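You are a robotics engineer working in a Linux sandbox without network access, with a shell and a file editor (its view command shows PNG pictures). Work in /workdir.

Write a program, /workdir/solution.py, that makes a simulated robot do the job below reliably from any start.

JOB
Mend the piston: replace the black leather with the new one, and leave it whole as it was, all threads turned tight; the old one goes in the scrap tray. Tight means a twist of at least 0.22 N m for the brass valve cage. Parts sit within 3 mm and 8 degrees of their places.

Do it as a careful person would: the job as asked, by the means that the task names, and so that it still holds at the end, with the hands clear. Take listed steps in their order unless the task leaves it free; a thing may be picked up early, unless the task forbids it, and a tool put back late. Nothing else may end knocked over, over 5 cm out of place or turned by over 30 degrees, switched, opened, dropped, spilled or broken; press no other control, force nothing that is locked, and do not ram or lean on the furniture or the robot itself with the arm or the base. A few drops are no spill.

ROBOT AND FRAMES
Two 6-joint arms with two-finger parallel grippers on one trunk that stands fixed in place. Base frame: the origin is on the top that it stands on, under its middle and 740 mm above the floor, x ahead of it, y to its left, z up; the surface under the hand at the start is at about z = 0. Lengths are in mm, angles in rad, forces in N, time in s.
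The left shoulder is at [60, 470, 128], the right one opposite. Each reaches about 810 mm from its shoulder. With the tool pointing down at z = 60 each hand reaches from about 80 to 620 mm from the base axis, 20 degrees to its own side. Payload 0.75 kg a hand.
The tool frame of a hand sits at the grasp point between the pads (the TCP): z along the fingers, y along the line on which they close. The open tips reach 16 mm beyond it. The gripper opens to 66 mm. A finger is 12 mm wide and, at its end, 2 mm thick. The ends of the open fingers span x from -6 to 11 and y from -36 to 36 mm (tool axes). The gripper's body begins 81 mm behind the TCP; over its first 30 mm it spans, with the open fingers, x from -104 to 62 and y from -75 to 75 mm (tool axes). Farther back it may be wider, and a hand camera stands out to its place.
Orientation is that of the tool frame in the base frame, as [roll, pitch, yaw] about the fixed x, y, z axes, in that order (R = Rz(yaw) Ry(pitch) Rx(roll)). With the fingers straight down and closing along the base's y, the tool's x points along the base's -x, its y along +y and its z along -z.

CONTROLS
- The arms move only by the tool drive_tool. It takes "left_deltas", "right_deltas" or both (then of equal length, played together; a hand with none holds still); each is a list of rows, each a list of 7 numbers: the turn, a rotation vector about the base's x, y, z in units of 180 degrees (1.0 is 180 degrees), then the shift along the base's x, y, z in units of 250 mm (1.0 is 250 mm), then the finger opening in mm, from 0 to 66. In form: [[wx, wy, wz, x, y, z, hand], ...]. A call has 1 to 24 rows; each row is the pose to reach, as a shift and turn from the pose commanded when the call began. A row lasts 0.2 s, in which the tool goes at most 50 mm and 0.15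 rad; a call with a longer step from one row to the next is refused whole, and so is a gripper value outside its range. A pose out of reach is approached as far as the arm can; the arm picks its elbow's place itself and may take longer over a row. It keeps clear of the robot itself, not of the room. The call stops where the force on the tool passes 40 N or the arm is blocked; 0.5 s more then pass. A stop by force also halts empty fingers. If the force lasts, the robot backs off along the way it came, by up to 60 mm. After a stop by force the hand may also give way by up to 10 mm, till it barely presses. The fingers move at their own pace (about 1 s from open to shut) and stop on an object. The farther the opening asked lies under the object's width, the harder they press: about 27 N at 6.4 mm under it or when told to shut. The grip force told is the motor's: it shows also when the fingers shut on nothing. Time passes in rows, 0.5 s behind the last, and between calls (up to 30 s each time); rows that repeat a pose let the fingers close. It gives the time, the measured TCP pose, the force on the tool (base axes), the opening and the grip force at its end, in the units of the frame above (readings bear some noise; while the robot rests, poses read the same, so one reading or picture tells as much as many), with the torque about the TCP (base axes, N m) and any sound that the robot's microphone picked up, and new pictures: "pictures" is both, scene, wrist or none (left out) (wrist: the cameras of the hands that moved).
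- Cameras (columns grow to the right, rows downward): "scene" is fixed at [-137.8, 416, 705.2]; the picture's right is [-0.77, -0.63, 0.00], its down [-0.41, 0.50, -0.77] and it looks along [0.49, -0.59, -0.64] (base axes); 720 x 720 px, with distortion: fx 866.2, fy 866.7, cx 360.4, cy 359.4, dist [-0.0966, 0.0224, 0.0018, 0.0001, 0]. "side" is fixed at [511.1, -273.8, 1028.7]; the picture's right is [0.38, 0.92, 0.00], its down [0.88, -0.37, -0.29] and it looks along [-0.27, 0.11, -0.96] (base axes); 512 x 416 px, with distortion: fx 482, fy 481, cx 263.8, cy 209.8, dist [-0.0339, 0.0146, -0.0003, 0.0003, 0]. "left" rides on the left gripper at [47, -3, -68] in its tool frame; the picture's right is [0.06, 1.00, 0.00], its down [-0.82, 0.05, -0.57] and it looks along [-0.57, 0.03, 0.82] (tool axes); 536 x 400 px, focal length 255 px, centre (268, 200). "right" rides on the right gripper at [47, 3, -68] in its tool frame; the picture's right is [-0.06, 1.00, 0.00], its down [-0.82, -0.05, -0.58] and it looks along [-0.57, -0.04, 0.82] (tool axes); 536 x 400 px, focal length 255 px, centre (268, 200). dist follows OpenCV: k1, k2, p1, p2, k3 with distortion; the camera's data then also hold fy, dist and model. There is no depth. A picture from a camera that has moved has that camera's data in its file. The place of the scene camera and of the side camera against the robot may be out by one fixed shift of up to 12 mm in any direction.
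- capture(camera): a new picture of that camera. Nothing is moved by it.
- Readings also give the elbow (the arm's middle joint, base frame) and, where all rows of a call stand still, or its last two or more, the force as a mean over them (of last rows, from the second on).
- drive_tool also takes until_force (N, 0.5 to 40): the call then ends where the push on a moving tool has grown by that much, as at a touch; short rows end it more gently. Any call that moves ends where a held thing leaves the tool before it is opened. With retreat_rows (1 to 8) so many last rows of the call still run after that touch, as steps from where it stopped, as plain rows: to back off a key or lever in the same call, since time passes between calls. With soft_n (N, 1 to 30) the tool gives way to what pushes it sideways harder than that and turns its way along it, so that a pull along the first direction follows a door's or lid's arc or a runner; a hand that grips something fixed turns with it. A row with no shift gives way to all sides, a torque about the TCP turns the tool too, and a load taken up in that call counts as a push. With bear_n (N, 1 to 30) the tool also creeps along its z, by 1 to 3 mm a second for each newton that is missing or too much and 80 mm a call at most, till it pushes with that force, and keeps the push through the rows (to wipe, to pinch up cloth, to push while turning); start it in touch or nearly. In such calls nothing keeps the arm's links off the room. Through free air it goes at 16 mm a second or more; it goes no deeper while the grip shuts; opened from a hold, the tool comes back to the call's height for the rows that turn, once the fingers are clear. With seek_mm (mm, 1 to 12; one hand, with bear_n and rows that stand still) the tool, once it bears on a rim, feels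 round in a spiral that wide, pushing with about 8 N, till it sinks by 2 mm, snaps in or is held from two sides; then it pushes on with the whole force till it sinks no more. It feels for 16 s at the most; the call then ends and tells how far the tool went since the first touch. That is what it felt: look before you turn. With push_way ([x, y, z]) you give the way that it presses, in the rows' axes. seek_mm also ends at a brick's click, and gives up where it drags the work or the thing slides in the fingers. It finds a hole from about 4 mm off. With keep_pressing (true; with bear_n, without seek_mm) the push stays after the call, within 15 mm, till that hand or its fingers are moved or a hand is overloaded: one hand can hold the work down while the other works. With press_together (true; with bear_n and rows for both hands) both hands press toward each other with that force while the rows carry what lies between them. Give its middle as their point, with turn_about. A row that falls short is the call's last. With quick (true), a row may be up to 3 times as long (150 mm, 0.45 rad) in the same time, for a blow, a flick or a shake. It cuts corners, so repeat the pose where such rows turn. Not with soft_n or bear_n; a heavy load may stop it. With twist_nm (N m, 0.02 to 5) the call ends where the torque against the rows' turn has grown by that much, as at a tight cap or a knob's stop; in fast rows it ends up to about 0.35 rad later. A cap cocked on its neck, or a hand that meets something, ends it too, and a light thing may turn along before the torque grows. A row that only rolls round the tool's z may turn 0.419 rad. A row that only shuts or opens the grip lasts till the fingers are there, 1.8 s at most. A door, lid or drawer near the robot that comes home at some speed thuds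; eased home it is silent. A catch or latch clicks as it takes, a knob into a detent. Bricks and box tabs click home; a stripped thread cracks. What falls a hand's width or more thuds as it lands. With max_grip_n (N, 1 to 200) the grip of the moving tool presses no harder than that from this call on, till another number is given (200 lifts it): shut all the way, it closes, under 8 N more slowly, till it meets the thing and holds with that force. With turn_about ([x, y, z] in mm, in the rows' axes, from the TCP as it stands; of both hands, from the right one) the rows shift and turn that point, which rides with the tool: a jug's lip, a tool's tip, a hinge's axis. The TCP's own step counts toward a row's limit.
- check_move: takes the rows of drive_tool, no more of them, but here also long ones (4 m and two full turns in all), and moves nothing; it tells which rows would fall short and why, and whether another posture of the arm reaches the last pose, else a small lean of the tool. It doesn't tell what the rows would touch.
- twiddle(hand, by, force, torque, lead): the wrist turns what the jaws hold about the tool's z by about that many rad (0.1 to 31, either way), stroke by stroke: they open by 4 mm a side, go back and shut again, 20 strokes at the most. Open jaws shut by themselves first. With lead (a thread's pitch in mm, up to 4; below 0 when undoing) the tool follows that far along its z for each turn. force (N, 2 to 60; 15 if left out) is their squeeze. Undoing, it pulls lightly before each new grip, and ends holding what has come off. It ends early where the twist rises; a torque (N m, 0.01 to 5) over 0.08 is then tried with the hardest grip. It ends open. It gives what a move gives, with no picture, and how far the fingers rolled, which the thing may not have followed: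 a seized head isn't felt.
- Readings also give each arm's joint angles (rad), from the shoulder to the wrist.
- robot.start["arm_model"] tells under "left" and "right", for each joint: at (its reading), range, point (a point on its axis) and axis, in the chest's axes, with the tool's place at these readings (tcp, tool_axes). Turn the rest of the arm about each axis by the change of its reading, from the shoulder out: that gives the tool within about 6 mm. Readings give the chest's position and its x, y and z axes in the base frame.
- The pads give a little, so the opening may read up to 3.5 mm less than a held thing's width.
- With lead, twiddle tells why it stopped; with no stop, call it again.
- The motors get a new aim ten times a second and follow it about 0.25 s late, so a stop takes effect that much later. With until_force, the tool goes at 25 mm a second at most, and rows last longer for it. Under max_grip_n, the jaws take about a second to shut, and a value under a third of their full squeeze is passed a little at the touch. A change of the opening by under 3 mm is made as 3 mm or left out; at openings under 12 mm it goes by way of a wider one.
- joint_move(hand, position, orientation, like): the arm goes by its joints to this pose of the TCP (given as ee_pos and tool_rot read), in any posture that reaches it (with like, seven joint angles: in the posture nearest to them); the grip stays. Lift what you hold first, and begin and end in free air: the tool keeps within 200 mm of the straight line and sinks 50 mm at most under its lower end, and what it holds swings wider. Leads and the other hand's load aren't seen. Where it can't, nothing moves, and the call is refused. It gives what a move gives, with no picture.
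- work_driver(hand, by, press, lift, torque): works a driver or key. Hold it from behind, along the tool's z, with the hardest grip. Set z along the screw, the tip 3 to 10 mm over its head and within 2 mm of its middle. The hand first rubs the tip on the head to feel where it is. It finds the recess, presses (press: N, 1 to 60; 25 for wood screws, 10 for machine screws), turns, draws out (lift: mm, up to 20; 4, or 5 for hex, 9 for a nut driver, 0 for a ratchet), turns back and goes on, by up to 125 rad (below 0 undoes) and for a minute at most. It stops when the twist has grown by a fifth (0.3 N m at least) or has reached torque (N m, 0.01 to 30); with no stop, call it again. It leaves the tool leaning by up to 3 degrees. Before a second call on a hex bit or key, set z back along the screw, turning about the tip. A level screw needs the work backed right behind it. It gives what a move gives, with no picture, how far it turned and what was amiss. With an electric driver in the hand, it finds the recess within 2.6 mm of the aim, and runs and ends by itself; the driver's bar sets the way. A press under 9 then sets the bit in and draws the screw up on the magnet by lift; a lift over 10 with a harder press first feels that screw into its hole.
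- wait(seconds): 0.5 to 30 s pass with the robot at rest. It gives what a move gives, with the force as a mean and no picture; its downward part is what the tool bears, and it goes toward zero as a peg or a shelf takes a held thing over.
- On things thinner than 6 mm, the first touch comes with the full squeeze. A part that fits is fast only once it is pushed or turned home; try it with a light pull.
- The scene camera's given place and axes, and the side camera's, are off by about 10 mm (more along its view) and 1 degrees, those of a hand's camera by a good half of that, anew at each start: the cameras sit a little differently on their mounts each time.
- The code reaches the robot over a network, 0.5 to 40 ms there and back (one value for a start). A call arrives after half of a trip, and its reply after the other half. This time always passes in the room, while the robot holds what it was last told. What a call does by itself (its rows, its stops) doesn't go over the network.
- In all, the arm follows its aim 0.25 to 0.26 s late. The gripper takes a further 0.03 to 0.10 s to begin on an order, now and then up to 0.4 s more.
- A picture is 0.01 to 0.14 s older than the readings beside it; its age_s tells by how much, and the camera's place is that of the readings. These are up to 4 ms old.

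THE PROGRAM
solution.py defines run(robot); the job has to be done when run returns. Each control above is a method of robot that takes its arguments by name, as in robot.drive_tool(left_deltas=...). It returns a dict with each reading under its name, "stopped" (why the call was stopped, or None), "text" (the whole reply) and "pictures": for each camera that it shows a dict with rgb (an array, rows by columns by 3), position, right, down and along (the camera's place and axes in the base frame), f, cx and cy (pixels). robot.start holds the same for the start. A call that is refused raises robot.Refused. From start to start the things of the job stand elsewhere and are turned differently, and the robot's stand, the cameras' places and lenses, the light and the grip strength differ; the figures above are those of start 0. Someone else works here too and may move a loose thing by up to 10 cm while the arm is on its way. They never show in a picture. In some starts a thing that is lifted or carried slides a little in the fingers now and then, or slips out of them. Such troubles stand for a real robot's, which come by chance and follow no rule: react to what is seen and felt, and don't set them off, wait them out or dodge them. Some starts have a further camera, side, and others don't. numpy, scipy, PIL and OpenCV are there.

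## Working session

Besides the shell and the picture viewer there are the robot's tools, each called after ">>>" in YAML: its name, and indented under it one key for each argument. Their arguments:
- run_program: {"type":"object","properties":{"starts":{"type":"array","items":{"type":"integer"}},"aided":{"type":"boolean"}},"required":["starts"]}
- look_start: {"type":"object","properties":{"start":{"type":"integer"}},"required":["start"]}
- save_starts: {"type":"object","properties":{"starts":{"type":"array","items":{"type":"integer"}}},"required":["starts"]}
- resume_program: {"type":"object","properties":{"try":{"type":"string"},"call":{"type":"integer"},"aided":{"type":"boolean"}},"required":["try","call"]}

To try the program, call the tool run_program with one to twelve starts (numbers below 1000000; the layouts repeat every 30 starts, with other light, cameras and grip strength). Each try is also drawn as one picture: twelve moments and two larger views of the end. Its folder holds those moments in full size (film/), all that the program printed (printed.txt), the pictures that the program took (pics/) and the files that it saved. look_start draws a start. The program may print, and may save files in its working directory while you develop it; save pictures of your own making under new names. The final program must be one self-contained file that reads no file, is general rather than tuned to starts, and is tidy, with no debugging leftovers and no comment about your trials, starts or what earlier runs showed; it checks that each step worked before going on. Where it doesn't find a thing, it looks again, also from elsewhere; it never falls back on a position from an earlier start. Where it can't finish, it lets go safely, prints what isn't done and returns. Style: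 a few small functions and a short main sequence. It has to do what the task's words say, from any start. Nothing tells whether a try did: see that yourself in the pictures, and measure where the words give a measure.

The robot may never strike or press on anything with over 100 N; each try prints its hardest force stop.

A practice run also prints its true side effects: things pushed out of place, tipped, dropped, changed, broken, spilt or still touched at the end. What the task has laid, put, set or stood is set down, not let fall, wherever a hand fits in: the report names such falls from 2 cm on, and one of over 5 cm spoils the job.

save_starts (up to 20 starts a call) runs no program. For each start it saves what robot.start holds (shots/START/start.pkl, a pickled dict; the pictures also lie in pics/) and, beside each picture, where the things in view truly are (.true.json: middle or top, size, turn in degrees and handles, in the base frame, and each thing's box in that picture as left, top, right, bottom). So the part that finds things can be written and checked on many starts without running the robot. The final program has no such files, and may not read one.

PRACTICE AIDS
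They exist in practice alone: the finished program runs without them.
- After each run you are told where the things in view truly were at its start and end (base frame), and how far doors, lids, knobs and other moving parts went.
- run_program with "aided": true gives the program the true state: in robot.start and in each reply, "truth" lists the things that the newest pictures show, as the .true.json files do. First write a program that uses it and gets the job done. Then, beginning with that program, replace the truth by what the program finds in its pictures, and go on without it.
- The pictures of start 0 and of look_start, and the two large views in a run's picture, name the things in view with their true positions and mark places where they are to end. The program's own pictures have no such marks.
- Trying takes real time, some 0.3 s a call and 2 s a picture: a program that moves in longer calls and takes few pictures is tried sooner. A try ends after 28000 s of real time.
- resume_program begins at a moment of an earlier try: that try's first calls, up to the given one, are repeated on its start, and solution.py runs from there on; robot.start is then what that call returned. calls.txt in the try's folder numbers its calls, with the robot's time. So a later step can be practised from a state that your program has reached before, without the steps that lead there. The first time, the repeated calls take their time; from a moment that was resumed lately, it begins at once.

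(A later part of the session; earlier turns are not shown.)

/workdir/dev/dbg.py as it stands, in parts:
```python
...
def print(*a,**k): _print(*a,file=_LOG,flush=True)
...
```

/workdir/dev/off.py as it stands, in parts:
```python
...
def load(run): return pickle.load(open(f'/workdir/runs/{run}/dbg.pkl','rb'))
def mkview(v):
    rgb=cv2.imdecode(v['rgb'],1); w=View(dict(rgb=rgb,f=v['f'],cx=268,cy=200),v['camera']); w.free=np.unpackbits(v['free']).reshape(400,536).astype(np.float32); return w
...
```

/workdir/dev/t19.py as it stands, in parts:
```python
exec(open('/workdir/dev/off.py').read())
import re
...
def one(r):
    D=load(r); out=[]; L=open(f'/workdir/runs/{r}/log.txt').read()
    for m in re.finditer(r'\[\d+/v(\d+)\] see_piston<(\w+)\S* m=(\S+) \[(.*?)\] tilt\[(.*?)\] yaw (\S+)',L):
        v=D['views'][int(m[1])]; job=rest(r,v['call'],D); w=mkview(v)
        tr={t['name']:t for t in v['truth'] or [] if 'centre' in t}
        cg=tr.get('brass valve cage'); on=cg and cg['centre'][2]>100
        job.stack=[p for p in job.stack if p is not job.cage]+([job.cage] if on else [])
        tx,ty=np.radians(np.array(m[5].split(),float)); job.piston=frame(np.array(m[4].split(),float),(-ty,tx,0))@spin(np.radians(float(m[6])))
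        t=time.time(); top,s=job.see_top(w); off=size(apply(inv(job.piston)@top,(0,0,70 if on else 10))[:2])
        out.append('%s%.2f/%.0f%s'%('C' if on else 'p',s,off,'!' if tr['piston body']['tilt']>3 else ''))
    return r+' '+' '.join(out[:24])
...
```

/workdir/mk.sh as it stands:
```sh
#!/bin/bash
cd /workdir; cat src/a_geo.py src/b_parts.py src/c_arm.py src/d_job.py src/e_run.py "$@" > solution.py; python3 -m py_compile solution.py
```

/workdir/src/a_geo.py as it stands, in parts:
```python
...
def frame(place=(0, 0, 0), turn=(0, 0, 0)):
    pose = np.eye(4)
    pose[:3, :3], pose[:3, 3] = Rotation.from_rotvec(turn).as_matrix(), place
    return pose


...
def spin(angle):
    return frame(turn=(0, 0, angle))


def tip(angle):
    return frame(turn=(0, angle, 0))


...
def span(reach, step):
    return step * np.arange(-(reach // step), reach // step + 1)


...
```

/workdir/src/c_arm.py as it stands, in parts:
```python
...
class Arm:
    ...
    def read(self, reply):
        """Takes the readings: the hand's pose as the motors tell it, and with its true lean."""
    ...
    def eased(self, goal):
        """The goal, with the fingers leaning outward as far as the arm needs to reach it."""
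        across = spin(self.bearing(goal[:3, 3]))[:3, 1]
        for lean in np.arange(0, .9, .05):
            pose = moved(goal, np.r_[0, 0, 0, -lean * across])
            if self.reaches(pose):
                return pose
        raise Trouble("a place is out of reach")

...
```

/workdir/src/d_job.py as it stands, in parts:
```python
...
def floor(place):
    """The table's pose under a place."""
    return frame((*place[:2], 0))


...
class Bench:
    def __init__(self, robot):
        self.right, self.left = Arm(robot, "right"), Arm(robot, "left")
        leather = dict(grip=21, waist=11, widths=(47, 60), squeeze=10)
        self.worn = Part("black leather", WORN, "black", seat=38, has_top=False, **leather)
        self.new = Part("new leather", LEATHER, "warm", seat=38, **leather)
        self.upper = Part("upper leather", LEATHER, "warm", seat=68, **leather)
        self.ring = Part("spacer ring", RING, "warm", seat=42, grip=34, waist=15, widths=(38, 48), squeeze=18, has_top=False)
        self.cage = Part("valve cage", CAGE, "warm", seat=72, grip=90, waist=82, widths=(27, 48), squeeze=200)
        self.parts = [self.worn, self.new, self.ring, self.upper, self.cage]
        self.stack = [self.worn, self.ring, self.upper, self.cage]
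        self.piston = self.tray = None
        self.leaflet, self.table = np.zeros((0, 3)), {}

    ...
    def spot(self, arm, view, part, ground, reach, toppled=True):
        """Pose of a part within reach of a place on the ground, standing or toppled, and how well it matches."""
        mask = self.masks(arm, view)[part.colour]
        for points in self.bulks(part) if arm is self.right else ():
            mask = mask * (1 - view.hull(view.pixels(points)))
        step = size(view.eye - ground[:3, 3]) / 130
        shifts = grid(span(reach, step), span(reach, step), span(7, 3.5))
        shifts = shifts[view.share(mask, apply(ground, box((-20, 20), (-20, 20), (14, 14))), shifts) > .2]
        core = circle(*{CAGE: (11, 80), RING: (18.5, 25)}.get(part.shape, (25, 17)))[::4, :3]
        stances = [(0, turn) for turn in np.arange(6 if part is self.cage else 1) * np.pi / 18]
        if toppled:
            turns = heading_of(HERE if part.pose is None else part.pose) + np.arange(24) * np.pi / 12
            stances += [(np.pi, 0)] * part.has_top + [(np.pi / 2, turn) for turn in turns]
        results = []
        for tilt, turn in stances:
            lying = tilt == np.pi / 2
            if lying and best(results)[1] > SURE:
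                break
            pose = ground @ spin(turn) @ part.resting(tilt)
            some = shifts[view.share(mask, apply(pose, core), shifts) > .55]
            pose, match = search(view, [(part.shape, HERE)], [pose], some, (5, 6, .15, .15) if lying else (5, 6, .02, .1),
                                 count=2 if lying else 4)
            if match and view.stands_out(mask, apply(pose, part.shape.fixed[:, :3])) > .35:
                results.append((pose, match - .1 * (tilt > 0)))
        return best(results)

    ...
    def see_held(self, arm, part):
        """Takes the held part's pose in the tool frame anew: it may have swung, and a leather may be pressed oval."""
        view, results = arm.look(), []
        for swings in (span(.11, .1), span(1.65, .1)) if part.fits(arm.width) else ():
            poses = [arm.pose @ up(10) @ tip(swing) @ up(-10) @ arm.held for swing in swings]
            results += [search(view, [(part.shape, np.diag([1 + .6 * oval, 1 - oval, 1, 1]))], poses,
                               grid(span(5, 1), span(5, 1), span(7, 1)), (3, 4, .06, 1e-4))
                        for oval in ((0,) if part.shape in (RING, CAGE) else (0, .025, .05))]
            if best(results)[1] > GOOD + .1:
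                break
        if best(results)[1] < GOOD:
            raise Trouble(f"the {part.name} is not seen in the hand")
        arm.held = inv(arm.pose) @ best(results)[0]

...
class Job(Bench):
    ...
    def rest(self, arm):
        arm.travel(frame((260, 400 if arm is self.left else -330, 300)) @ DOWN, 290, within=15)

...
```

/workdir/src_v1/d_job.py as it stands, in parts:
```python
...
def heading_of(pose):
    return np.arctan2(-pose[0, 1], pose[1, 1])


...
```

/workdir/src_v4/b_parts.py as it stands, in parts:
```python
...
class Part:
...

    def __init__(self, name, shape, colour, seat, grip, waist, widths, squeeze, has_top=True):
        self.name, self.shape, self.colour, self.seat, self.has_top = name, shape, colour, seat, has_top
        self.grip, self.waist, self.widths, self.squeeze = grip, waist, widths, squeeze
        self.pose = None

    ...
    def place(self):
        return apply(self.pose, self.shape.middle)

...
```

>>> run_program:
  starts: [2,28,3,23,24,25,26,27,1,4,11,18]
  aided: true

```text
start 2: the program ran to its end; ended at 905 s after 494 calls; force stops 0; side effects: none; picture: runs/035_start2/film.png
truly, at the start (base frame, mm): piston body middle [295.0, -120.0, 61.0], turned -90.0 degrees; new leather middle [199.0, -260.0, 9.0], turned -61.0 degrees; brass spacer ring middle [295.0, -120.0, 55.0], turned -90.0 degrees; new leather middle [295.0, -120.0, 77.0], turned -90.0 degrees; brass poppet middle [295.0, -120.0, 109.0], turned -90.0 degrees; brass valve cage middle [295.0, -120.0, 116.0], turned -90.0 degrees; black leather middle [295.0, -120.0, 47.0], turned -90.0 degrees; scrap tray top [458.0, 167.0, 4.0], turned 14.0 degrees; scrap tray middle [458.0, 167.0, 15.0], turned -76.0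 degrees; piston leaflet middle [510.0, -450.0, 133.0], turned -90.0 degrees
truly, at the end (base frame, mm): piston body middle [295.0, -120.0, 61.0], turned -93.0 degrees; new leather middle [199.0, -260.0, 9.0], turned -61.0 degrees; brass spacer ring middle [295.0, -120.0, 55.0], turned -93.0 degrees; new leather middle [295.0, -120.0, 77.0], turned -93.0 degrees; brass poppet middle [294.0, -120.0, 109.0], turned -97.0 degrees; brass valve cage middle [295.0, -120.0, 116.0], turned -17.0 degrees; black leather middle [295.0, -120.0, 47.0], turned -93.0 degrees; scrap tray top [458.0, 167.0, 4.0], turned 14.0 degrees; scrap tray middle [458.0, 167.0, 15.0], turned -76.0 degrees; piston leaflet middle [510.0, -450.0, 133.0], turned -90.0 degrees
-1 -> [ 303.2 -124.6   -0.2] skew [ 3.2 -2.   0. ]
  [68/v64] see_on_stem<mount<topple m=0.78 [ 302.7 -124.7   71.6] tilt[0.4 0.1] yaw 12 h=71.8 0.2s

start 28: the program ran to its end; ended at 972 s after 574 calls; force stops 0; side effects: none; picture: runs/035_start28/film.png
truly, at the start (base frame, mm): piston body middle [245.0, -170.0, 61.0], turned -90.0 degrees; new leather middle [337.0, -74.0, 9.0], turned -11.0 degrees; brass spacer ring middle [245.0, -170.0, 55.0], turned -90.0 degrees; new leather middle [245.0, -170.0, 77.0], turned -90.0 degrees; brass poppet middle [245.0, -170.0, 109.0], turned -90.0 degrees; brass valve cage middle [245.0, -170.0, 116.0], turned -90.0 degrees; black leather middle [245.0, -170.0, 47.0], turned -90.0 degrees; scrap tray top [379.0, 89.0, 4.0], turned 19.0 degrees; piston leaflet middle [502.0, -356.0, 133.0], turned -89.0 degrees
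truly, at the end (base frame, mm): piston body middle [245.0, -170.0, 61.0], turned -92.0 degrees; new leather middle [337.0, -74.0, 9.0], turned -11.0 degrees; brass spacer ring middle [245.0, -170.0, 55.0], turned -93.0 degrees; new leather middle [245.0, -170.0, 77.0], turned -93.0 degrees; brass poppet middle [246.0, -169.0, 109.0], turned -92.0 degrees; brass valve cage middle [245.0, -170.0, 116.0], turned -1.0 degrees; black leather middle [245.0, -170.0, 47.0], turned -93.0 degrees; scrap tray top [379.0, 89.0, 4.0], turned 19.0 degrees; piston leaflet middle [502.0, -356.0, 133.0], turned -89.0 degrees; scrap tray middle [379.0, 89.0, 15.0], turned -71.0 degrees
aw -0 -> [ 246.6 -166.7    0.6] skew [1.5 1.1 0. ]
  [67/v63] see_on_stem<mount<topple m=0.81 [ 246.6 -166.9   72.2] tilt[0.  0.1] yaw 29 h=71.6 0.3s

start 3: the program ran to its end; ended at 539 s after 249 calls; force stops 2, the hardest at 54 N; side effects: piston cage is still touched; picture: runs/035_start3/film.png
truly, at the start (base frame, mm): piston body middle [245.0, -70.0, 61.0], turned -90.0 degrees; new leather middle [178.0, -248.0, 9.0], turned -153.0 degrees; brass spacer ring middle [245.0, -70.0, 55.0], turned -90.0 degrees; new leather middle [245.0, -70.0, 77.0], turned -90.0 degrees; brass poppet middle [245.0, -70.0, 109.0], turned -90.0 degrees; brass valve cage middle [245.0, -70.0, 116.0], turned -90.0 degrees; black leather middle [245.0, -70.0, 47.0], turned -90.0 degrees; scrap tray top [382.0, 135.0, 4.0], turned 4.0 degrees; scrap tray middle [382.0, 135.0, 15.0], turned -86.0 degrees; piston leaflet middle [480.0, -298.0, 133.0], turned -88.0 degrees
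truly, at the end (base frame, mm): piston body middle [245.0, -70.0, 61.0], turned -89.0 degrees; new leather middle [178.0, -248.0, 9.0], turned -153.0 degrees; brass spacer ring middle [244.0, -70.0, 55.0], turned -89.0 degrees; new leather middle [244.0, -70.0, 77.0], turned -89.0 degrees; brass poppet middle [244.0, -70.0, 109.0], turned -92.0 degrees; brass valve cage middle [292.0, -303.0, 49.0], turned -156.0 degrees; black leather middle [244.0, -70.0, 47.0], turned -89.0 degrees; scrap tray top [382.0, 135.0, 4.0], turned 4.0 degrees; piston leaflet middle [480.0, -298.0, 133.0], turned -88.0 degrees; scrap tray middle [382.0, 135.0, 15.0], turned -86.0 degrees
ution.py", line 1205, in insist
    raise Trouble(f"every try with the {part.name} failed")
<run_path>.Trouble: every try with the valve cage failed

start 23: the program ran to its end; ended at 1054 s after 745 calls; force stops 0; side effects: none; picture: runs/035_start23/film.png
truly, at the start (base frame, mm): piston body middle [295.0, -120.0, 61.0], turned -90.0 degrees; new leather middle [220.0, -213.0, 9.0], turned 144.0 degrees; brass spacer ring middle [295.0, -120.0, 55.0], turned -90.0 degrees; new leather middle [295.0, -120.0, 77.0], turned -90.0 degrees; brass poppet middle [295.0, -120.0, 109.0], turned -90.0 degrees; brass valve cage middle [295.0, -120.0, 116.0], turned -90.0 degrees; black leather middle [295.0, -120.0, 47.0], turned -90.0 degrees; scrap tray top [478.0, 80.0, 4.0], turned -36.0 degrees; scrap tray middle [478.0, 80.0, 15.0], turned -126.0 degrees; piston leaflet middle [485.0, -416.0, 133.0], turned -109.0 degrees
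truly, at the end (base frame, mm): piston body middle [295.0, -120.0, 61.0], turned -93.0 degrees; new leather middle [296.0, -121.0, 47.0], turned 110.0 degrees; brass spacer ring middle [295.0, -120.0, 55.0], turned -109.0 degrees; new leather middle [295.0, -120.0, 77.0], turned -87.0 degrees; brass poppet middle [295.0, -119.0, 109.0], turned -94.0 degrees; brass valve cage middle [295.0, -120.0, 116.0], turned -153.0 degrees; black leather middle [486.0, 79.0, 13.0], turned 10.0 degrees; scrap tray top [478.0, 80.0, 4.0], turned -36.0 degrees; piston leaflet middle [485.0, -416.0, 133.0], turned -109.0 degrees
_tray<scrap<run m=0.89 [485.7  79.   -3.4] tilt[-0.7 -0.5] yaw -123  0.6s
The piston is mended and tight, and the black leather is in the scrap tray.

start 24: the program ran to its end; ended at 971 s after 666 calls; force stops 0; side effects: none; picture: runs/035_start24/film.png
truly, at the start (base frame, mm): piston body middle [345.0, -170.0, 61.0], turned -90.0 degrees; new leather middle [339.0, -349.0, 9.0], turned 169.0 degrees; brass spacer ring middle [345.0, -170.0, 55.0], turned -90.0 degrees; new leather middle [345.0, -170.0, 77.0], turned -90.0 degrees; brass poppet middle [345.0, -170.0, 109.0], turned -90.0 degrees; brass valve cage middle [345.0, -170.0, 116.0], turned -90.0 degrees; black leather middle [345.0, -170.0, 47.0], turned -90.0 degrees; scrap tray top [374.0, 33.0, 4.0], turned -14.0 degrees; scrap tray middle [374.0, 33.0, 15.0], turned -104.0 degrees; piston leaflet middle [530.0, -468.0, 133.0], turned -94.0 degrees
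truly, at the end (base frame, mm): piston body middle [345.0, -170.0, 61.0], turned -92.0 degrees; new leather middle [344.0, -170.0, 47.0], turned 144.0 degrees; brass spacer ring middle [345.0, -170.0, 55.0], turned -82.0 degrees; new leather middle [344.0, -170.0, 77.0], turned -93.0 degrees; brass poppet middle [345.0, -170.0, 109.0], turned -87.0 degrees; brass valve cage middle [345.0, -170.0, 116.0], turned -86.0 degrees; black leather middle [378.0, 32.0, 13.0], turned 39.0 degrees; scrap tray top [374.0, 33.0, 4.0], turned -14.0 degrees; piston leaflet middle [530.0, -468.0, 133.0], turned -94.0 degrees
_tray<scrap<run m=0.88 [377.2  32.9  -2.9] tilt[ 0.2 -0. ] yaw -101  0.6s
The piston is mended and tight, and the black leather is in the scrap tray.

start 25: the program ran to its end; ended at 949 s after 643 calls; force stops 0; side effects: none; picture: runs/035_start25/film.png
truly, at the start (base frame, mm): piston body middle [345.0, -170.0, 61.0], turned -90.0 degrees; new leather middle [256.0, -451.0, 9.0], turned 100.0 degrees; brass spacer ring middle [345.0, -170.0, 55.0], turned -90.0 degrees; new leather middle [345.0, -170.0, 77.0], turned -90.0 degrees; brass poppet middle [345.0, -170.0, 109.0], turned -90.0 degrees; brass valve cage middle [345.0, -170.0, 116.0], turned -90.0 degrees; black leather middle [345.0, -170.0, 47.0], turned -90.0 degrees; scrap tray top [311.0, 205.0, 4.0], turned -5.0 degrees; piston leaflet middle [574.0, -379.0, 133.0], turned -81.0 degrees; scrap tray middle [311.0, 205.0, 15.0], turned -95.0 degrees
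truly, at the end (base frame, mm): piston body middle [345.0, -170.0, 61.0], turned -93.0 degrees; new leather middle [345.0, -171.0, 47.0], turned 105.0 degrees; brass spacer ring middle [345.0, -170.0, 55.0], turned -88.0 degrees; new leather middle [344.0, -171.0, 77.0], turned -94.0 degrees; brass poppet middle [345.0, -171.0, 109.0], turned -91.0 degrees; brass valve cage middle [345.0, -170.0, 116.0], turned -84.0 degrees; black leather middle [312.0, 204.0, 13.0], turned 45.0 degrees; scrap tray top [311.0, 205.0, 4.0], turned -5.0 degrees; scrap tray middle [311.0, 205.0, 15.0], turned -95.0 degrees; piston leaflet middle [574.0, -379.0, 133.0], turned -81.0 degrees
n_tray<scrap<run m=0.88 [312.3 201.2  -1.9] tilt[-1.6 -0.6] yaw -92  0.6s
The piston is mended and tight, and the black leather is in the scrap tray.

start 26: the program ran to its end; ended at 1017 s after 672 calls; force stops 0; side effects: none; picture: runs/035_start26/film.png
truly, at the start (base frame, mm): piston body middle [295.0, -120.0, 61.0], turned -90.0 degrees; new leather middle [277.0, -255.0, 9.0], turned -115.0 degrees; brass spacer ring middle [295.0, -120.0, 55.0], turned -90.0 degrees; new leather middle [295.0, -120.0, 77.0], turned -90.0 degrees; brass poppet middle [295.0, -120.0, 109.0], turned -90.0 degrees; brass valve cage middle [295.0, -120.0, 116.0], turned -90.0 degrees; black leather middle [295.0, -120.0, 47.0], turned -90.0 degrees; scrap tray top [306.0, 136.0, 4.0], turned 2.0 degrees; piston leaflet middle [531.0, -258.0, 133.0], turned -88.0 degrees; scrap tray middle [306.0, 136.0, 15.0], turned -88.0 degrees
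truly, at the end (base frame, mm): piston body middle [295.0, -120.0, 61.0], turned -93.0 degrees; new leather middle [294.0, -120.0, 47.0], turned -131.0 degrees; brass spacer ring middle [295.0, -120.0, 55.0], turned -87.0 degrees; new leather middle [294.0, -120.0, 77.0], turned -88.0 degrees; brass poppet middle [294.0, -120.0, 109.0], turned -95.0 degrees; brass valve cage middle [295.0, -120.0, 116.0], turned -109.0 degrees; black leather middle [308.0, 134.0, 13.0], turned -30.0 degrees; scrap tray top [305.0, 140.0, 4.0], turned 2.0 degrees; piston leaflet middle [531.0, -258.0, 133.0], turned -88.0 degrees; scrap tray middle [305.0, 140.0, 15.0], turned -88.0 degrees
n_tray<scrap<run m=0.87 [308.9 133.4  -3.1] tilt[-0.4 -0.1] yaw -92  0.6s
The piston is mended and tight, and the black leather is in the scrap tray.

start 27: the program ran to its end; ended at 949 s after 649 calls; force stops 0; side effects: none; picture: runs/035_start27/film.png
truly, at the start (base frame, mm): piston body middle [345.0, -170.0, 61.0], turned -90.0 degrees; new leather middle [345.0, -352.0, 9.0], turned 142.0 degrees; brass spacer ring middle [345.0, -170.0, 55.0], turned -90.0 degrees; new leather middle [345.0, -170.0, 77.0], turned -90.0 degrees; brass poppet middle [345.0, -170.0, 109.0], turned -90.0 degrees; brass valve cage middle [345.0, -170.0, 116.0], turned -90.0 degrees; black leather middle [345.0, -170.0, 47.0], turned -90.0 degrees; scrap tray top [436.0, 145.0, 4.0], turned -22.0 degrees; piston leaflet middle [526.0, -462.0, 133.0], turned -95.0 degrees; scrap tray middle [436.0, 145.0, 15.0], turned -112.0 degrees
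truly, at the end (base frame, mm): piston body middle [345.0, -170.0, 61.0], turned -93.0 degrees; new leather middle [345.0, -170.0, 47.0], turned 78.0 degrees; brass spacer ring middle [345.0, -170.0, 55.0], turned -99.0 degrees; new leather middle [345.0, -169.0, 77.0], turned -91.0 degrees; brass poppet middle [345.0, -170.0, 109.0], turned -77.0 degrees; brass valve cage middle [345.0, -170.0, 116.0], turned 98.0 degrees; black leather middle [438.0, 145.0, 13.0], turned 23.0 degrees; scrap tray top [436.0, 145.0, 4.0], turned -22.0 degrees; piston leaflet middle [526.0, -462.0, 133.0], turned -95.0 degrees; scrap tray middle [436.0, 145.0, 15.0], turned -112.0 degrees
_tray<scrap<run m=0.87 [442.9 146.7  -4.2] tilt[-0.8 -0.5] yaw -115  0.6s
The piston is mended and tight, and the black leather is in the scrap tray.

start 1: the program ran to its end; ended at 995 s after 659 calls; force stops 0; side effects: none; picture: runs/035_start1/film.png
truly, at the start (base frame, mm): piston body middle [295.0, -120.0, 61.0], turned -90.0 degrees; new leather middle [219.0, -283.0, 9.0], turned -19.0 degrees; brass spacer ring middle [295.0, -120.0, 55.0], turned -90.0 degrees; new leather middle [295.0, -120.0, 77.0], turned -90.0 degrees; brass poppet middle [295.0, -120.0, 109.0], turned -90.0 degrees; brass valve cage middle [295.0, -120.0, 116.0], turned -90.0 degrees; black leather middle [295.0, -120.0, 47.0], turned -90.0 degrees; scrap tray top [352.0, 77.0, 4.0], turned -5.0 degrees; piston leaflet middle [514.0, -372.0, 133.0], turned -84.0 degrees
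truly, at the end (base frame, mm): piston body middle [295.0, -120.0, 61.0], turned -93.0 degrees; new leather middle [294.0, -120.0, 47.0], turned -52.0 degrees; brass spacer ring middle [294.0, -120.0, 55.0], turned -90.0 degrees; new leather middle [295.0, -120.0, 77.0], turned -91.0 degrees; brass poppet middle [295.0, -119.0, 109.0], turned -96.0 degrees; brass valve cage middle [295.0, -120.0, 116.0], turned -103.0 degrees; black leather middle [356.0, 81.0, 13.0], turned 34.0 degrees; scrap tray top [352.0, 77.0, 4.0], turned -5.0 degrees; piston leaflet middle [514.0, -372.0, 133.0], turned -84.0 degrees; scrap tray middle [352.0, 77.0, 15.0], turned -95.0 degrees
n_tray<scrap<run m=0.88 [359.7  84.1  -7. ] tilt[-1.6 -0.8] yaw -90  0.6s
The piston is mended and tight, and the black leather is in the scrap tray.

start 4: the program ran to its end; ended at 1011 s after 690 calls; force stops 0; side effects: none; picture: runs/035_start4/film.png
truly, at the start (base frame, mm): piston body middle [345.0, -70.0, 61.0], turned -90.0 degrees; new leather middle [261.0, -259.0, 9.0], turned 66.0 degrees; brass spacer ring middle [345.0, -70.0, 55.0], turned -90.0 degrees; new leather middle [345.0, -70.0, 77.0], turned -90.0 degrees; brass poppet middle [345.0, -70.0, 109.0], turned -90.0 degrees; brass valve cage middle [345.0, -70.0, 116.0], turned -90.0 degrees; black leather middle [345.0, -70.0, 47.0], turned -90.0 degrees; scrap tray top [515.0, 182.0, 4.0], turned 15.0 degrees; piston leaflet middle [557.0, -179.0, 133.0], turned -88.0 degrees; scrap tray middle [515.0, 182.0, 15.0], turned -75.0 degrees
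truly, at the end (base frame, mm): piston body middle [345.0, -70.0, 61.0], turned -92.0 degrees; new leather middle [344.0, -70.0, 47.0], turned 58.0 degrees; brass spacer ring middle [345.0, -70.0, 55.0], turned -82.0 degrees; new leather middle [344.0, -70.0, 77.0], turned -93.0 degrees; brass poppet middle [344.0, -70.0, 109.0], turned -92.0 degrees; brass valve cage middle [345.0, -70.0, 116.0], turned -147.0 degrees; black leather middle [523.0, 177.0, 13.0], turned 60.0 degrees; scrap tray top [519.0, 177.0, 4.0], turned 15.0 degrees; piston leaflet middle [557.0, -179.0, 133.0], turned -88.0 degrees
_in_tray<scrap<run m=0.88 [524.  177.   -4.5] tilt[0.5 0. ] yaw -73  0.6s
The piston is mended and tight, and the black leather is in the scrap tray.

start 11: the program ran to its end; ended at 953 s after 619 calls; force stops 0; side effects: none; picture: runs/035_start11/film.png
truly, at the start (base frame, mm): piston body middle [195.0, -120.0, 61.0], turned -90.0 degrees; new leather middle [117.0, -317.0, 9.0], turned 80.0 degrees; brass spacer ring middle [195.0, -120.0, 55.0], turned -90.0 degrees; new leather middle [195.0, -120.0, 77.0], turned -90.0 degrees; brass poppet middle [195.0, -120.0, 109.0], turned -90.0 degrees; brass valve cage middle [195.0, -120.0, 116.0], turned -90.0 degrees; black leather middle [195.0, -120.0, 47.0], turned -90.0 degrees; scrap tray top [413.0, 164.0, 4.0], turned -13.0 degrees; piston leaflet middle [402.0, -250.0, 133.0], turned -110.0 degrees; scrap tray middle [413.0, 164.0, 15.0], turned -103.0 degrees
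truly, at the end (base frame, mm): piston body middle [195.0, -120.0, 61.0], turned -93.0 degrees; new leather middle [194.0, -120.0, 47.0], turned 43.0 degrees; brass spacer ring middle [195.0, -120.0, 55.0], turned -92.0 degrees; new leather middle [194.0, -121.0, 77.0], turned -91.0 degrees; brass poppet middle [195.0, -120.0, 109.0], turned -92.0 degrees; brass valve cage middle [195.0, -120.0, 116.0], turned 93.0 degrees; black leather middle [417.0, 166.0, 13.0], turned 37.0 degrees; scrap tray top [413.0, 164.0, 4.0], turned -13.0 degrees; piston leaflet middle [402.0, -250.0, 133.0], turned -110.0 degrees; scrap tray middle [413.0, 164.0, 15.0], turned -103.0 degrees
_tray<scrap<run m=0.91 [417.7 169.8  -3.8] tilt[ 0.1 -0.2] yaw -101  0.6s
The piston is mended and tight, and the black leather is in the scrap tray.

start 18: the program ran to its end; ended at 927 s after 593 calls; force stops 0; side effects: none; picture: runs/035_start18/film.png
truly, at the start (base frame, mm): piston body middle [345.0, -120.0, 61.0], turned -90.0 degrees; new leather middle [182.0, -177.0, 9.0], turned 89.0 degrees; brass spacer ring middle [345.0, -120.0, 55.0], turned -90.0 degrees; new leather middle [345.0, -120.0, 77.0], turned -90.0 degrees; brass poppet middle [345.0, -120.0, 109.0], turned -90.0 degrees; brass valve cage middle [345.0, -120.0, 116.0], turned -90.0 degrees; black leather middle [345.0, -120.0, 47.0], turned -90.0 degrees; scrap tray top [528.0, 84.0, 4.0], turned 1.0 degrees; piston leaflet middle [587.0, -363.0, 133.0], turned -92.0 degrees; scrap tray middle [528.0, 84.0, 15.0], turned -89.0 degrees
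truly, at the end (base frame, mm): piston body middle [344.0, -119.0, 61.0], turned -90.0 degrees; new leather middle [345.0, -119.0, 47.0], turned 78.0 degrees; brass spacer ring middle [344.0, -119.0, 55.0], turned -90.0 degrees; new leather middle [344.0, -119.0, 77.0], turned -89.0 degrees; brass poppet middle [344.0, -119.0, 109.0], turned -88.0 degrees; brass valve cage middle [186.0, -207.0, 45.0], turned 74.0 degrees; black leather middle [257.0, 46.0, 9.0], turned -37.0 degrees; scrap tray top [528.0, 84.0, 4.0], turned 1.0 degrees
] tilt[7.1 6.8] yaw 42 over ground 1.4
  [70/v63] spot<park<let_go m=0.67 [ 195.  -216.8   -4.8] tilt[-1.   0.7] yaw -17 stances [0.67, 0.32, 0] 0.5s
```

```bash
cd /workdir; for s in 23 24 25 26 27 1 4 11 2 28; do echo "== $s"; grep -h "Setback\|SOUND\|SHORT\|straighten\|twists" runs/035_start$s/log.txt | cut -c1-150; done; echo; sed -n '/^mount upper/,$p' runs/035_start18/log.txt | cut -c1-190 | head -70
```

```text
== 23
Setback: stopped in row 3 (right hand): the held thing left the tool; the commanded pose is now the measured one.
Setback: stopped in row 1 (right hand): the held thing left the tool; the commanded pose is now the measured one.
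  twists 170 [0.12, 0.04, 0.22, 0.09, 0.13, 0.34, 0.23, 0.5, 0.33, 0.39, 0.55, 0.31]
== 24
  twists 94 [0.04, 0.08, 0.06, 0.02, 0.05, 0.04, 0.04, 0.03, 0.07, 0.34, 0.55, 0.29]
== 25
  twists 97 [0.06, 0.07, 0.23, 0.4, 0.03, 0.1, 0.09, 0.32, 0.02, 0.33, 0.55, 0.21]
== 26
  twists 87 [0.06, 0.11, 0.09, 0.13, 0.12, 0.06, 0.08, 0.18, 0.37, 0.46, 0.63, 0.4]
== 27
Setback: stopped in row 5 (right hand): the held thing left the tool; the commanded pose is now the measured one.
  twists 80 [0.13, 0.3, 0.33, 0.36, 0.36, 0.49, 0.5, 0.57, 0.62, 0.68, 0.69, 0.48]
== 1
  twists 87 [0.05, 0.11, 0.4, 0.2, 0.35, 0.46, 0.36, 0.47, 0.12, 0.34, 0.55, 0.15]
== 4
  twists 102 [0.41, 0.44, 0.47, 0.44, 0.2, 0.1, 0.33, 0.23, 0.12, 0.61, 0.73, 0.45]
== 11
  twists 84 [0.06, 0.05, 0.04, 0.05, 0.05, 0.06, 0.04, 0.15, 0.14, 0.48, 0.59, 0.37]
== 2
  twists 35 [0.36, 0.44, 0.07, 0.08, 0.5, 0.13, 0.16, 0.28, 0.37, 0.51, 0.65, 0.51]
== 28
Setback: stopped in row 5 (right hand): the held thing left the tool; the commanded pose is now the measured one.
Setback: stopped in row 5 (right hand): the held thing left the tool; the commanded pose is now the measured one.
  twists 97 [0.21, 0.28, 0.24, 0.25, 0.24, 0.36, 0.39, 0.41, 0.49, 0.55, 0.59, 0.34]

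mount upper leather call 401 t=610
  -> roomiest [ 368.8 -408.1   21.6] tilt[-0.3 -0.2] inv yaw 11 crowding 0
  [45/v39] spot<pick_up<fetch m=0.85 [ 366.6 -407.8    0.7] tilt[-0.3 -0.8] yaw 0 stances [0.85, 0.58, 0] 0.2s
  -> roomiest [ 368.5 -407.6   21.7] tilt[-0.3 -0.8] inv yaw 11 crowding 0
  -> width 51.7
  [46/v40] see_held<thread_on<mount m=0.82 [ 345.  -122.1  135.3] tilt[0.1 0.8] yaw 16 held [ 0.6  0.  21.3] tilt[0.1 0.1] inv yaw 0 oval 0.025 0.4s
  [47/v41] see_top<see_piston<mount m=0.66 [ 341.6 -121.7  109.7] tilt[ 0.4 -2.1] yaw 1 off [ -1.2  -0.6 119.4] 0.1s
  trim see_piston<mount m=0.68 [ 343.6 -121.6    0.3] tilt[-0.4  0.1] yaw 1 -> [ 342.6 -121.4    0.3] skew [-0.8 -1.2  0. ]
  [48/v41] see_on_stem<mount<run m=0.80 [ 342.4 -121.3   68.4] tilt[ 0.4 -0.3] yaw 17 h=68.0 0.1s
mount valve cage call 444 t=663
  -> roomiest [ 275.7 -290.8   89.7] tilt[-0.1  0. ] inv yaw 41 crowding 0
  [49/v42] spot<pick_up<fetch m=0.76 [ 274.  -288.6   -0.5] tilt[ 0.6 -0.9] yaw 40 stances [0.76, 0.5, 0] 0.6s
  -> roomiest [ 274.9 -290.    89.5] tilt[ 0.6 -0.9] inv yaw 40 crowding 0
  STOPPED call 457 stopped in row 6 (right hand): the held thing left the tool; the commanded pose is now the measured one move<travel<thread_on<mount [ 279.4 -285.4  199.7] tilt[ 0.9 -0.5] 
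  TROUBLE in mount stopped in row 6 (right hand): the held thing left the tool; the commanded pose is now the measured one
Setback: stopped in row 6 (right hand): the held thing left the tool; the commanded pose is now the measured one.
recover valve cage call 457 t=681
  [50/v43] spot<find<recover m=0.68 [ 261.3 -288.4   26.7] tilt[50.2 27.1] UP-0.10 yaw -151 stances [0.54, 0.63, 0.68] 1.8s
  [51/v44] spot<find<recover m=0.72 [ 260.5 -290.5   24.2] tilt[49.8 27.6] UP-0.11 yaw -150 stances [0.53, 0.49, 0.72] 2.6s
mount valve cage call 465 t=694
  -> roomiest [ 186.6 -331.5   23. ] tilt[-0. -0.] inv yaw -151 crowding 41
  [52/v45] spot<pick_up<fetch m=0.60 [ 266.2 -296.9   16.9] tilt[-50.9 -26.4] UP0.00 yaw -153 stances [0.27, 0.26, 0.6] 3.0s
  -> roomiest [ 190.7 -336.1   25. ] tilt[0. 0.] inv yaw -153 crowding 41
  [53/v46] see_held<park<fetch m=0.34 [ 265.9 -295.2  101. ] tilt[-49.9 -26.5] UP0.17 yaw -152 held [85.   0.   8.1] tilt[57.3 -0. ] UP-0.00 yaw 0 oval 0.000 0.9s
  TROUBLE in mount the valve cage is not seen in the hand
Setback: the valve cage is not seen in the hand.
recover valve cage call 478 t=723
mount valve cage call 480 t=728
  [54/v47] see_held<park<fetch m=0.55 [ 267.5 -294.5  204.4] tilt[-46.8 -24.6] UP0.38 yaw -152 held [84.7  0.5 35.8] tilt[52.9  0.2] UP-0.38 yaw 0 oval 0.000 0.9s
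  -> roomiest [ 218.6 -231.7   92.5] tilt[ -9.6 -37. ] UP-0.75 yaw 76 crowding 0
  [55/v48] see_held<park<fetch m=0.54 [ 206.2 -272.2   36.1] tilt[ 7.4 25.9] UP0.88 yaw 75 held [86.6  0.7 33.2] tilt[53.9  0.5] UP-0.34 yaw 0 oval 0.000 0.8s
  contact set_down<park z=92.5 goal z=83.6
  -> set down [ 210.4 -266.1    7.5] tilt[ 5.8 23.3] yaw 75 over ground 7.5
  [56/v49] spot<park<fetch m=0.52 [ 187.5 -256.3   14.3] tilt[22.2 52.7] UP0.07 yaw 66 stances [0, 0.26, 0.52] 1.7s
  TROUBLE in mount the valve cage is not where it was set down
Setback: the valve cage is not where it was set down.
recover valve cage call 500 t=757
  [57/v50] spot<find<recover m=0.68 [ 173.4 -267.3   21.9] tilt[-20.4 -53.4] UP-0.06 yaw 70 stances [0.53, 0.55, 0.68] 2.6s
  [58/v51] spot<find<recover m=0.70 [ 175.2 -267.8   18.3] tilt[19.8 53.8] UP0.00 yaw 70 stances [0.5, 0.52, 0.7] 3.1s
mount valve cage call 507 t=774
  -> roomiest [ 206.1 -183.8   22.5] tilt[12.7 34.6] UP-0.76 yaw 70 crowding 45
  [59/v52] spot<pick_up<fetch m=0.59 [ 179.9 -272.3   23.1] tilt[-22.6 -52.6] UP-0.03 yaw 67 stances [0.26, 0.42, 0.59] 3.1s
  -> roomiest [ 215.1 -190.1   24.7] tilt[14.5 33.9] UP-0.76 yaw 67 crowding 46
  STOPPED call 521 stopped in row 7 (right hand): the held thing left the tool; the commanded pose is now the measured one move<park<fetch<mount [ 215.8 -188.4   94. ] tilt[14.2 33.5] UP-0.7
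  TROUBLE in mount stopped in row 7 (right hand): the held thing left the tool; the commanded pose is now the measured one
Setback: stopped in row 7 (right hand): the held thing left the tool; the commanded pose is now the measured one.
recover valve cage call 521 t=800
  [60/v53] spot<find<recover m=0.77 [ 135.5 -238.6   19.8] tilt[-24.7 -51.5] UP-0.07 yaw 64 stances [0.46, 0.5, 0.77] 1.1s
mount valve cage call 527 t=812
  -> roomiest [ 172.2 -162.2   21.7] tilt[0. 0.] inv yaw 64 crowding 7
  [61/v54] spot<pick_up<fetch m=0.57 [ 144.  -244.1   16.2] tilt[26.5 50.8] UP0.03 yaw 63 stances [0.31, 0.33, 0.57] 3.5s
  -> roomiest [ 185.4 -164.9   23. ] tilt[17.1 32.7] UP-0.76 yaw 62 crowding 41
  [62/v55] spot<pick_up<fetch m=0.40 [ 132.3 -266.8   39.2] tilt[-25.4 -51. ] UP-0.10 yaw 64 stances [0.25, 0.37, 0.4] 2.9s
  [63/v56] spot<find<pick_up m=0.74 [ 136.  -237.8   15.1] tilt[24.9 51.5] UP0.05 yaw 65 stances [0.55, 0.49, 0.74] 2.7s
  -> roomiest [ 172.9 -161.3   27.2] tilt[-0. -0.] inv yaw 64 crowding 7
  [64/v57] spot<pick_up<fetch m=0.60 [ 143.9 -244.5   17.2] tilt[26.4 50.8] UP0.00 yaw 63 stances [0.28, 0.33, 0.6] 3.2s
  -> roomiest [ 185.1 -165.1   21.7] tilt[17.  32.8] UP-0.76 yaw 63 crowding 41
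  [65/v58] spot<pick_up<fetch m=0.57 [ 143.2 -241.3   25.7] tilt[-26.7 -50.6] UP-0.04 yaw 62 stances [0.26, 0.38, 0.57] 2.9s
  -> roomiest [ 184.9 -162.2   27. ] tilt[17.2 32.6] UP-0.76 yaw 62 crowding 42
  [66/v59] see_held<park<fetch m=0.57 [ 145.8 -237.4  127.6] tilt[-27.2 -50.4] UP-0.04 yaw 62 held [66.8  0.3 57.1] tilt[45.6  0.3] UP-0.61 yaw 0 oval 0.000 0.1s
  -> roomiest [ 199.9 -214.3   90.9] tilt[ -6.  -37.7] UP-0.75 yaw 81 crowding 0
  [67/v60] see_held<park<fetch m=0.57 [ 190.  -283.7  114.6] tilt[ 8.1 56.7] UP0.00 yaw 82 held [ 52.6  -1.1 -46.4] tilt[-42.4   0.2] UP0.67 yaw -0 oval 0.000 0.8s
  TROUBLE in set_down a place is out of reach
Setback: a place is out of reach.
recover valve cage call 565 t=887
  TROUBLE in recover a place is out of reach
Setback: a place is out of reach.
recover valve cage call 566 t=889
  TROUBLE in recover a place is out of reach
Setback: a place is out of reach.
```

```bash
cd /workdir && sed -n '/KNOCKED/,$p' runs/035_start3/log.txt | cut -c1-210 | head -48
```

```text
KNOCKED 156
  [24/v21] spot<find<knock m=0.53 [ 222.4 -375.9   -7.5] tilt[-0.   0.8] yaw 26 stances [0.53, 0.63, 0.61] 2.0s
  [25/v22] spot<find<knock m=0.65 [ 250.3 -316.    28.2] tilt[29.2 49. ] UP-0.10 yaw -123 stances [0.53, 0.49, 0.65] 1.9s
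  [26/v23] spot<find<knock m=0.70 [ 258.5 -316.5   25.1] tilt[29.2 48.9] UP-0.10 yaw -117 stances [0.51, 0.46, 0.7] 1.7s
TRUTH [([232.0, -357.0, 22.0], 92)]
  -> roomiest [ 215.2 -389.1   24.8] tilt[ 0. -0.] inv yaw -121 crowding 43
  [27/v24] spot<pick_up<fetch m=0.40 [ 257.3 -315.4   16.6] tilt[29.4 49.2] UP-0.00 yaw -121 stances [0.29, 0.29, 0.4] 3.2s
  [28/v25] spot<find<pick_up m=0.65 [ 224.7 -374.5   91.3] tilt[0.8 0.2] inv yaw -0 stances [0.52, 0.65, 0.64] 1.9s
  [29/v26] spot<find<pick_up m=0.69 [ 251.2 -316.2   27.8] tilt[29.3 48.9] UP-0.10 yaw -117 stances [0.55, 0.52, 0.69] 1.8s
  -> roomiest [ 207.7 -388.8   27.7] tilt[-0. -0.] inv yaw -121 crowding 43
  [30/v27] spot<pick_up<fetch m=0.31 [ 220.6 -354.1   -5.3] tilt[ 0.8 -2. ] yaw 28 stances [0.31, 0.37, 0.38] 3.0s
  [31/v28] spot<find<pick_up m=0.51 [ 231.2 -358.2    5.9] tilt[-0.1  1.6] yaw 52 stances [0.51, 0.59, 0.6] 2.0s
  [32/v29] spot<find<pick_up m=0.66 [ 250.1 -315.2   29.3] tilt[28.5 49.3] UP-0.11 yaw -123 stances [0.56, 0.53, 0.66] 1.9s
  [33/v30] spot<find<pick_up m=0.67 [ 259.8 -316.7   25.4] tilt[30.  48.4] UP-0.11 yaw -117 stances [0.51, 0.55, 0.67] 1.7s
  -> roomiest [ 215.3 -388.5   24.2] tilt[0. 0.] inv yaw -122 crowding 43
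  [34/v31] spot<pick_up<fetch m=0.36 [ 192.5 -425.5   14.6] tilt[-27.8 -50.1] UP-0.02 yaw 61 stances [0.29, 0.33, 0.36] 3.2s
  [35/v32] spot<find<pick_up m=0.66 [ 223.3 -373.8   86.9] tilt[ 1.1 -0.4] inv yaw -0 stances [0.54, 0.66, 0.59] 1.9s
  [36/v33] spot<find<pick_up m=0.68 [ 250.8 -316.2   27.9] tilt[29.1 49. ] UP-0.10 yaw -117 stances [0.52, 0.5, 0.68] 1.9s
  -> roomiest [ 207.6 -388.9   27.9] tilt[-0. -0.] inv yaw -121 crowding 43
  [37/v34] spot<pick_up<fetch m=0.30 [ 222.1 -355.3   -4. ] tilt[-0.5 -1.6] yaw 24 stances [0.3, 0.31, 0.38] 2.7s
  [38/v35] spot<find<pick_up m=0.65 [ 255.5 -316.3   23.6] tilt[30.  48.7] UP-0.05 yaw -123 stances [0.53, 0.48, 0.65] 1.8s
  [39/v36] spot<find<pick_up m=0.66 [ 251.3 -316.5   25.1] tilt[29.8 48.7] UP-0.08 yaw -123 stances [0.51, 0.48, 0.66] 1.9s
  [40/v37] spot<find<pick_up m=0.65 [ 259.5 -317.3   25.4] tilt[29.4 48.8] UP-0.10 yaw -117 stances [0.5, 0.5, 0.65] 1.7s
  -> roomiest [ 207.2 -388.7   26.3] tilt[-0. -0.] inv yaw -121 crowding 43
  [41/v38] spot<pick_up<fetch m=0.56 [ 257.4 -315.6   18.2] tilt[30.8 48.3] UP-0.01 yaw -123 stances [0.29, 0.35, 0.56] 3.1s
  -> roomiest [ 211.7 -387.2   25.1] tilt[-0. -0.] inv yaw -123 crowding 44
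  [42/v39] see_held<park<fetch m=0.38 [ 261.1 -313.2  109.6] tilt[-31.1 -47.9] UP0.08 yaw -123 held [85.   0.   6.9] tilt[-57.3   0. ] UP0.01 yaw 0 oval 0.000 0.8s
Setback: the valve cage is not seen in the hand.
recover valve cage call 226 t=493
  [43/v40] see_held<park<fetch m=0.42 [ 250.5 -340.9  299.3] tilt[21.8 33.5] UP-0.72 yaw -123 held [85.   0.   6.9] tilt[-57.3   0. ] UP0.01 yaw 0 oval 0.000 0.8s
Setback: the valve cage is not seen in the hand.
recover valve cage call 230 t=500
  [44/v41] see_held<park<fetch m=0.47 [ 248.  -342.2  296. ] tilt[20.8 33.6] UP-0.72 yaw -122 held [ 52.5   3.  -54.2] tilt[-39.3   0.7] UP0.73 yaw -0 oval 0.000 0.8s
  -> roomiest [ 297.3 -274.3   21.9] tilt[ -8.4 -37.3] UP-0.75 yaw 77 crowding 0
  STOPPED call 238 stopped in row 13 (right hand): the force on the tool passed its limit at 43 N (the readings are from after the stop); the commanded pose is now the measured one move<settle<travel<park [ 296
Setback: stopped in row 13 (right hand): the force on the tool passed its limit at 43 N (the readings are from after the stop); the commanded pose is now the measured one.
recover valve cage call 238 t=520
  [45/v42] see_held<park<fetch m=0.45 [ 262.2 -401.4  142.2] tilt[13.8 55.2] UP0.11 yaw 76 held [ 57.4   2.3 -42.9] tilt[-42.7  -1.4] UP0.67 yaw 1 oval 0.000 0.8s
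  -> roomiest [ 298.1 -310.    28.9] tilt[-22.2 -31.1] UP-0.74 yaw 55 crowding 0
  STOPPED call 246 stopped in row 3 (right hand): the force on the tool passed its limit at 54 N (the readings are from after the stop); the commanded pose is now the measured one move<settle<travel<park [ 303.
Setback: stopped in row 3 (right hand): the force on the tool passed its limit at 54 N (the readings are from after the stop); the commanded pose is now the measured one.
recover valve cage call 246 t=537
  TROUBLE in recover a place is out of reach
Setback: a place is out of reach.
recover valve cage call 247 t=537
  TROUBLE in recover a place is out of reach
Setback: a place is out of reach.
recover valve cage call 248 t=538
```

```bash
cd /workdir && cp -r src src_v5 && python3 - <<'E'
def sub(f,a,b):
    s=open(f).read(); assert s.count(a)==1,(f,a,s.count(a)); open(f,'w').write(s.replace(a,b))
sub('src/c_arm.py','''with the fingers leaning outward as far as the arm needs to reach it."""''','''with the fingers leaning out or in as far as the arm needs to reach it."""''')
sub('src/c_arm.py','for lean in np.arange(0, .9, .05):','for lean in sorted(span(.86, .05), key=abs):')
sub('src/d_job.py','for swings in (span(.11, .1), span(1.65, .1))','for swings in (span(.11, .1), span(.45, .1))')
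sub('src/b_parts.py','squeeze, has_top=True):','squeeze, flips=False):')
sub('src/b_parts.py','self.seat, self.has_top = name, shape, colour, seat, has_top','self.seat, self.flips = name, shape, colour, seat, flips')
sub('src/d_job.py','seat=38, has_top=False, **leather','seat=38, **leather')
sub('src/d_job.py','"warm", seat=38, **leather','"warm", seat=38, flips=True, **leather')
sub('src/d_job.py','"warm", seat=68, **leather','"warm", seat=68, flips=True, **leather')
sub('src/d_job.py','squeeze=18, has_top=False)','squeeze=18)')
sub('src/d_job.py','part.has_top','part.flips')
sub('src/d_job.py','waist=82','waist=80')
E
cat > dev/t20.py <<'E'
exec(open('/workdir/dev/off.py').read())
src=open('/workdir/src/d_job.py').read()
for name,rep in [('24',None),('48',('np.arange(24) * np.pi / 12','np.arange(48) * np.pi / 24')),('24c4',('count=2 if lying else 4','count=4')),('reach',('(5, 6, .15, .15) if lying','(8, 6, .3, .15) if lying'))]:
    exec(src.replace(*rep) if rep else src); out=[]; t=time.time()
    for r,call,cases in [('035_start3',156,[(24,258.5,-316.5,-117),(27,251,-316,-117),(31,260,-317,-117),(34,251,-316,-117),(38,259,-317,-117)]),('035_start18',457,[(45,260.5,-290.5,-150),(55,144,-244,63),(49,187,-256,75)])]:
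        D=load(r); job=rest(r,call,D); a=job.right; part=job.cage; part.flips=False
        for n,x,y,yaw in cases:
            part.pose=frame((x,y,22.5))@spin(np.radians(yaw))@tip(np.pi/2)
            p,m=job.spot(a,mkview(D['views'][n]),part,floor(part.place()),45); out.append('%.2f/%.0f'%(m,np.degrees(heading_of(p))) if m else '-')
    print(name,out,time.time()-t)
E
python3 dev/t20.py; python3 dev/sh.py 3 035_start3:27,30,41,43,44 035_start18:62
```

```text
24 ['0.30/27', '0.32/28', '0.30/-119', '0.29/-130', '0.34/57', '0.49/-153', '0.29/64', '0.38/71'] 24.337258100509644
48 ['0.42/-122', '0.49/-123', '0.44/-123', '0.45/-124', '0.45/-123', '0.49/-153', '0.29/64', '0.55/68'] 41.885541915893555
24c4 ['0.30/27', '0.32/28', '0.32/-123', '0.29/-130', '0.34/57', '0.50/-153', '0.47/62', '0.58/69'] 23.922105073928833
reach ['0.30/27', '0.32/28', '0.29/-119', '0.29/-130', '0.33/57', '0.49/-153', '0.29/64', '0.38/71'] 20.49187970161438
```

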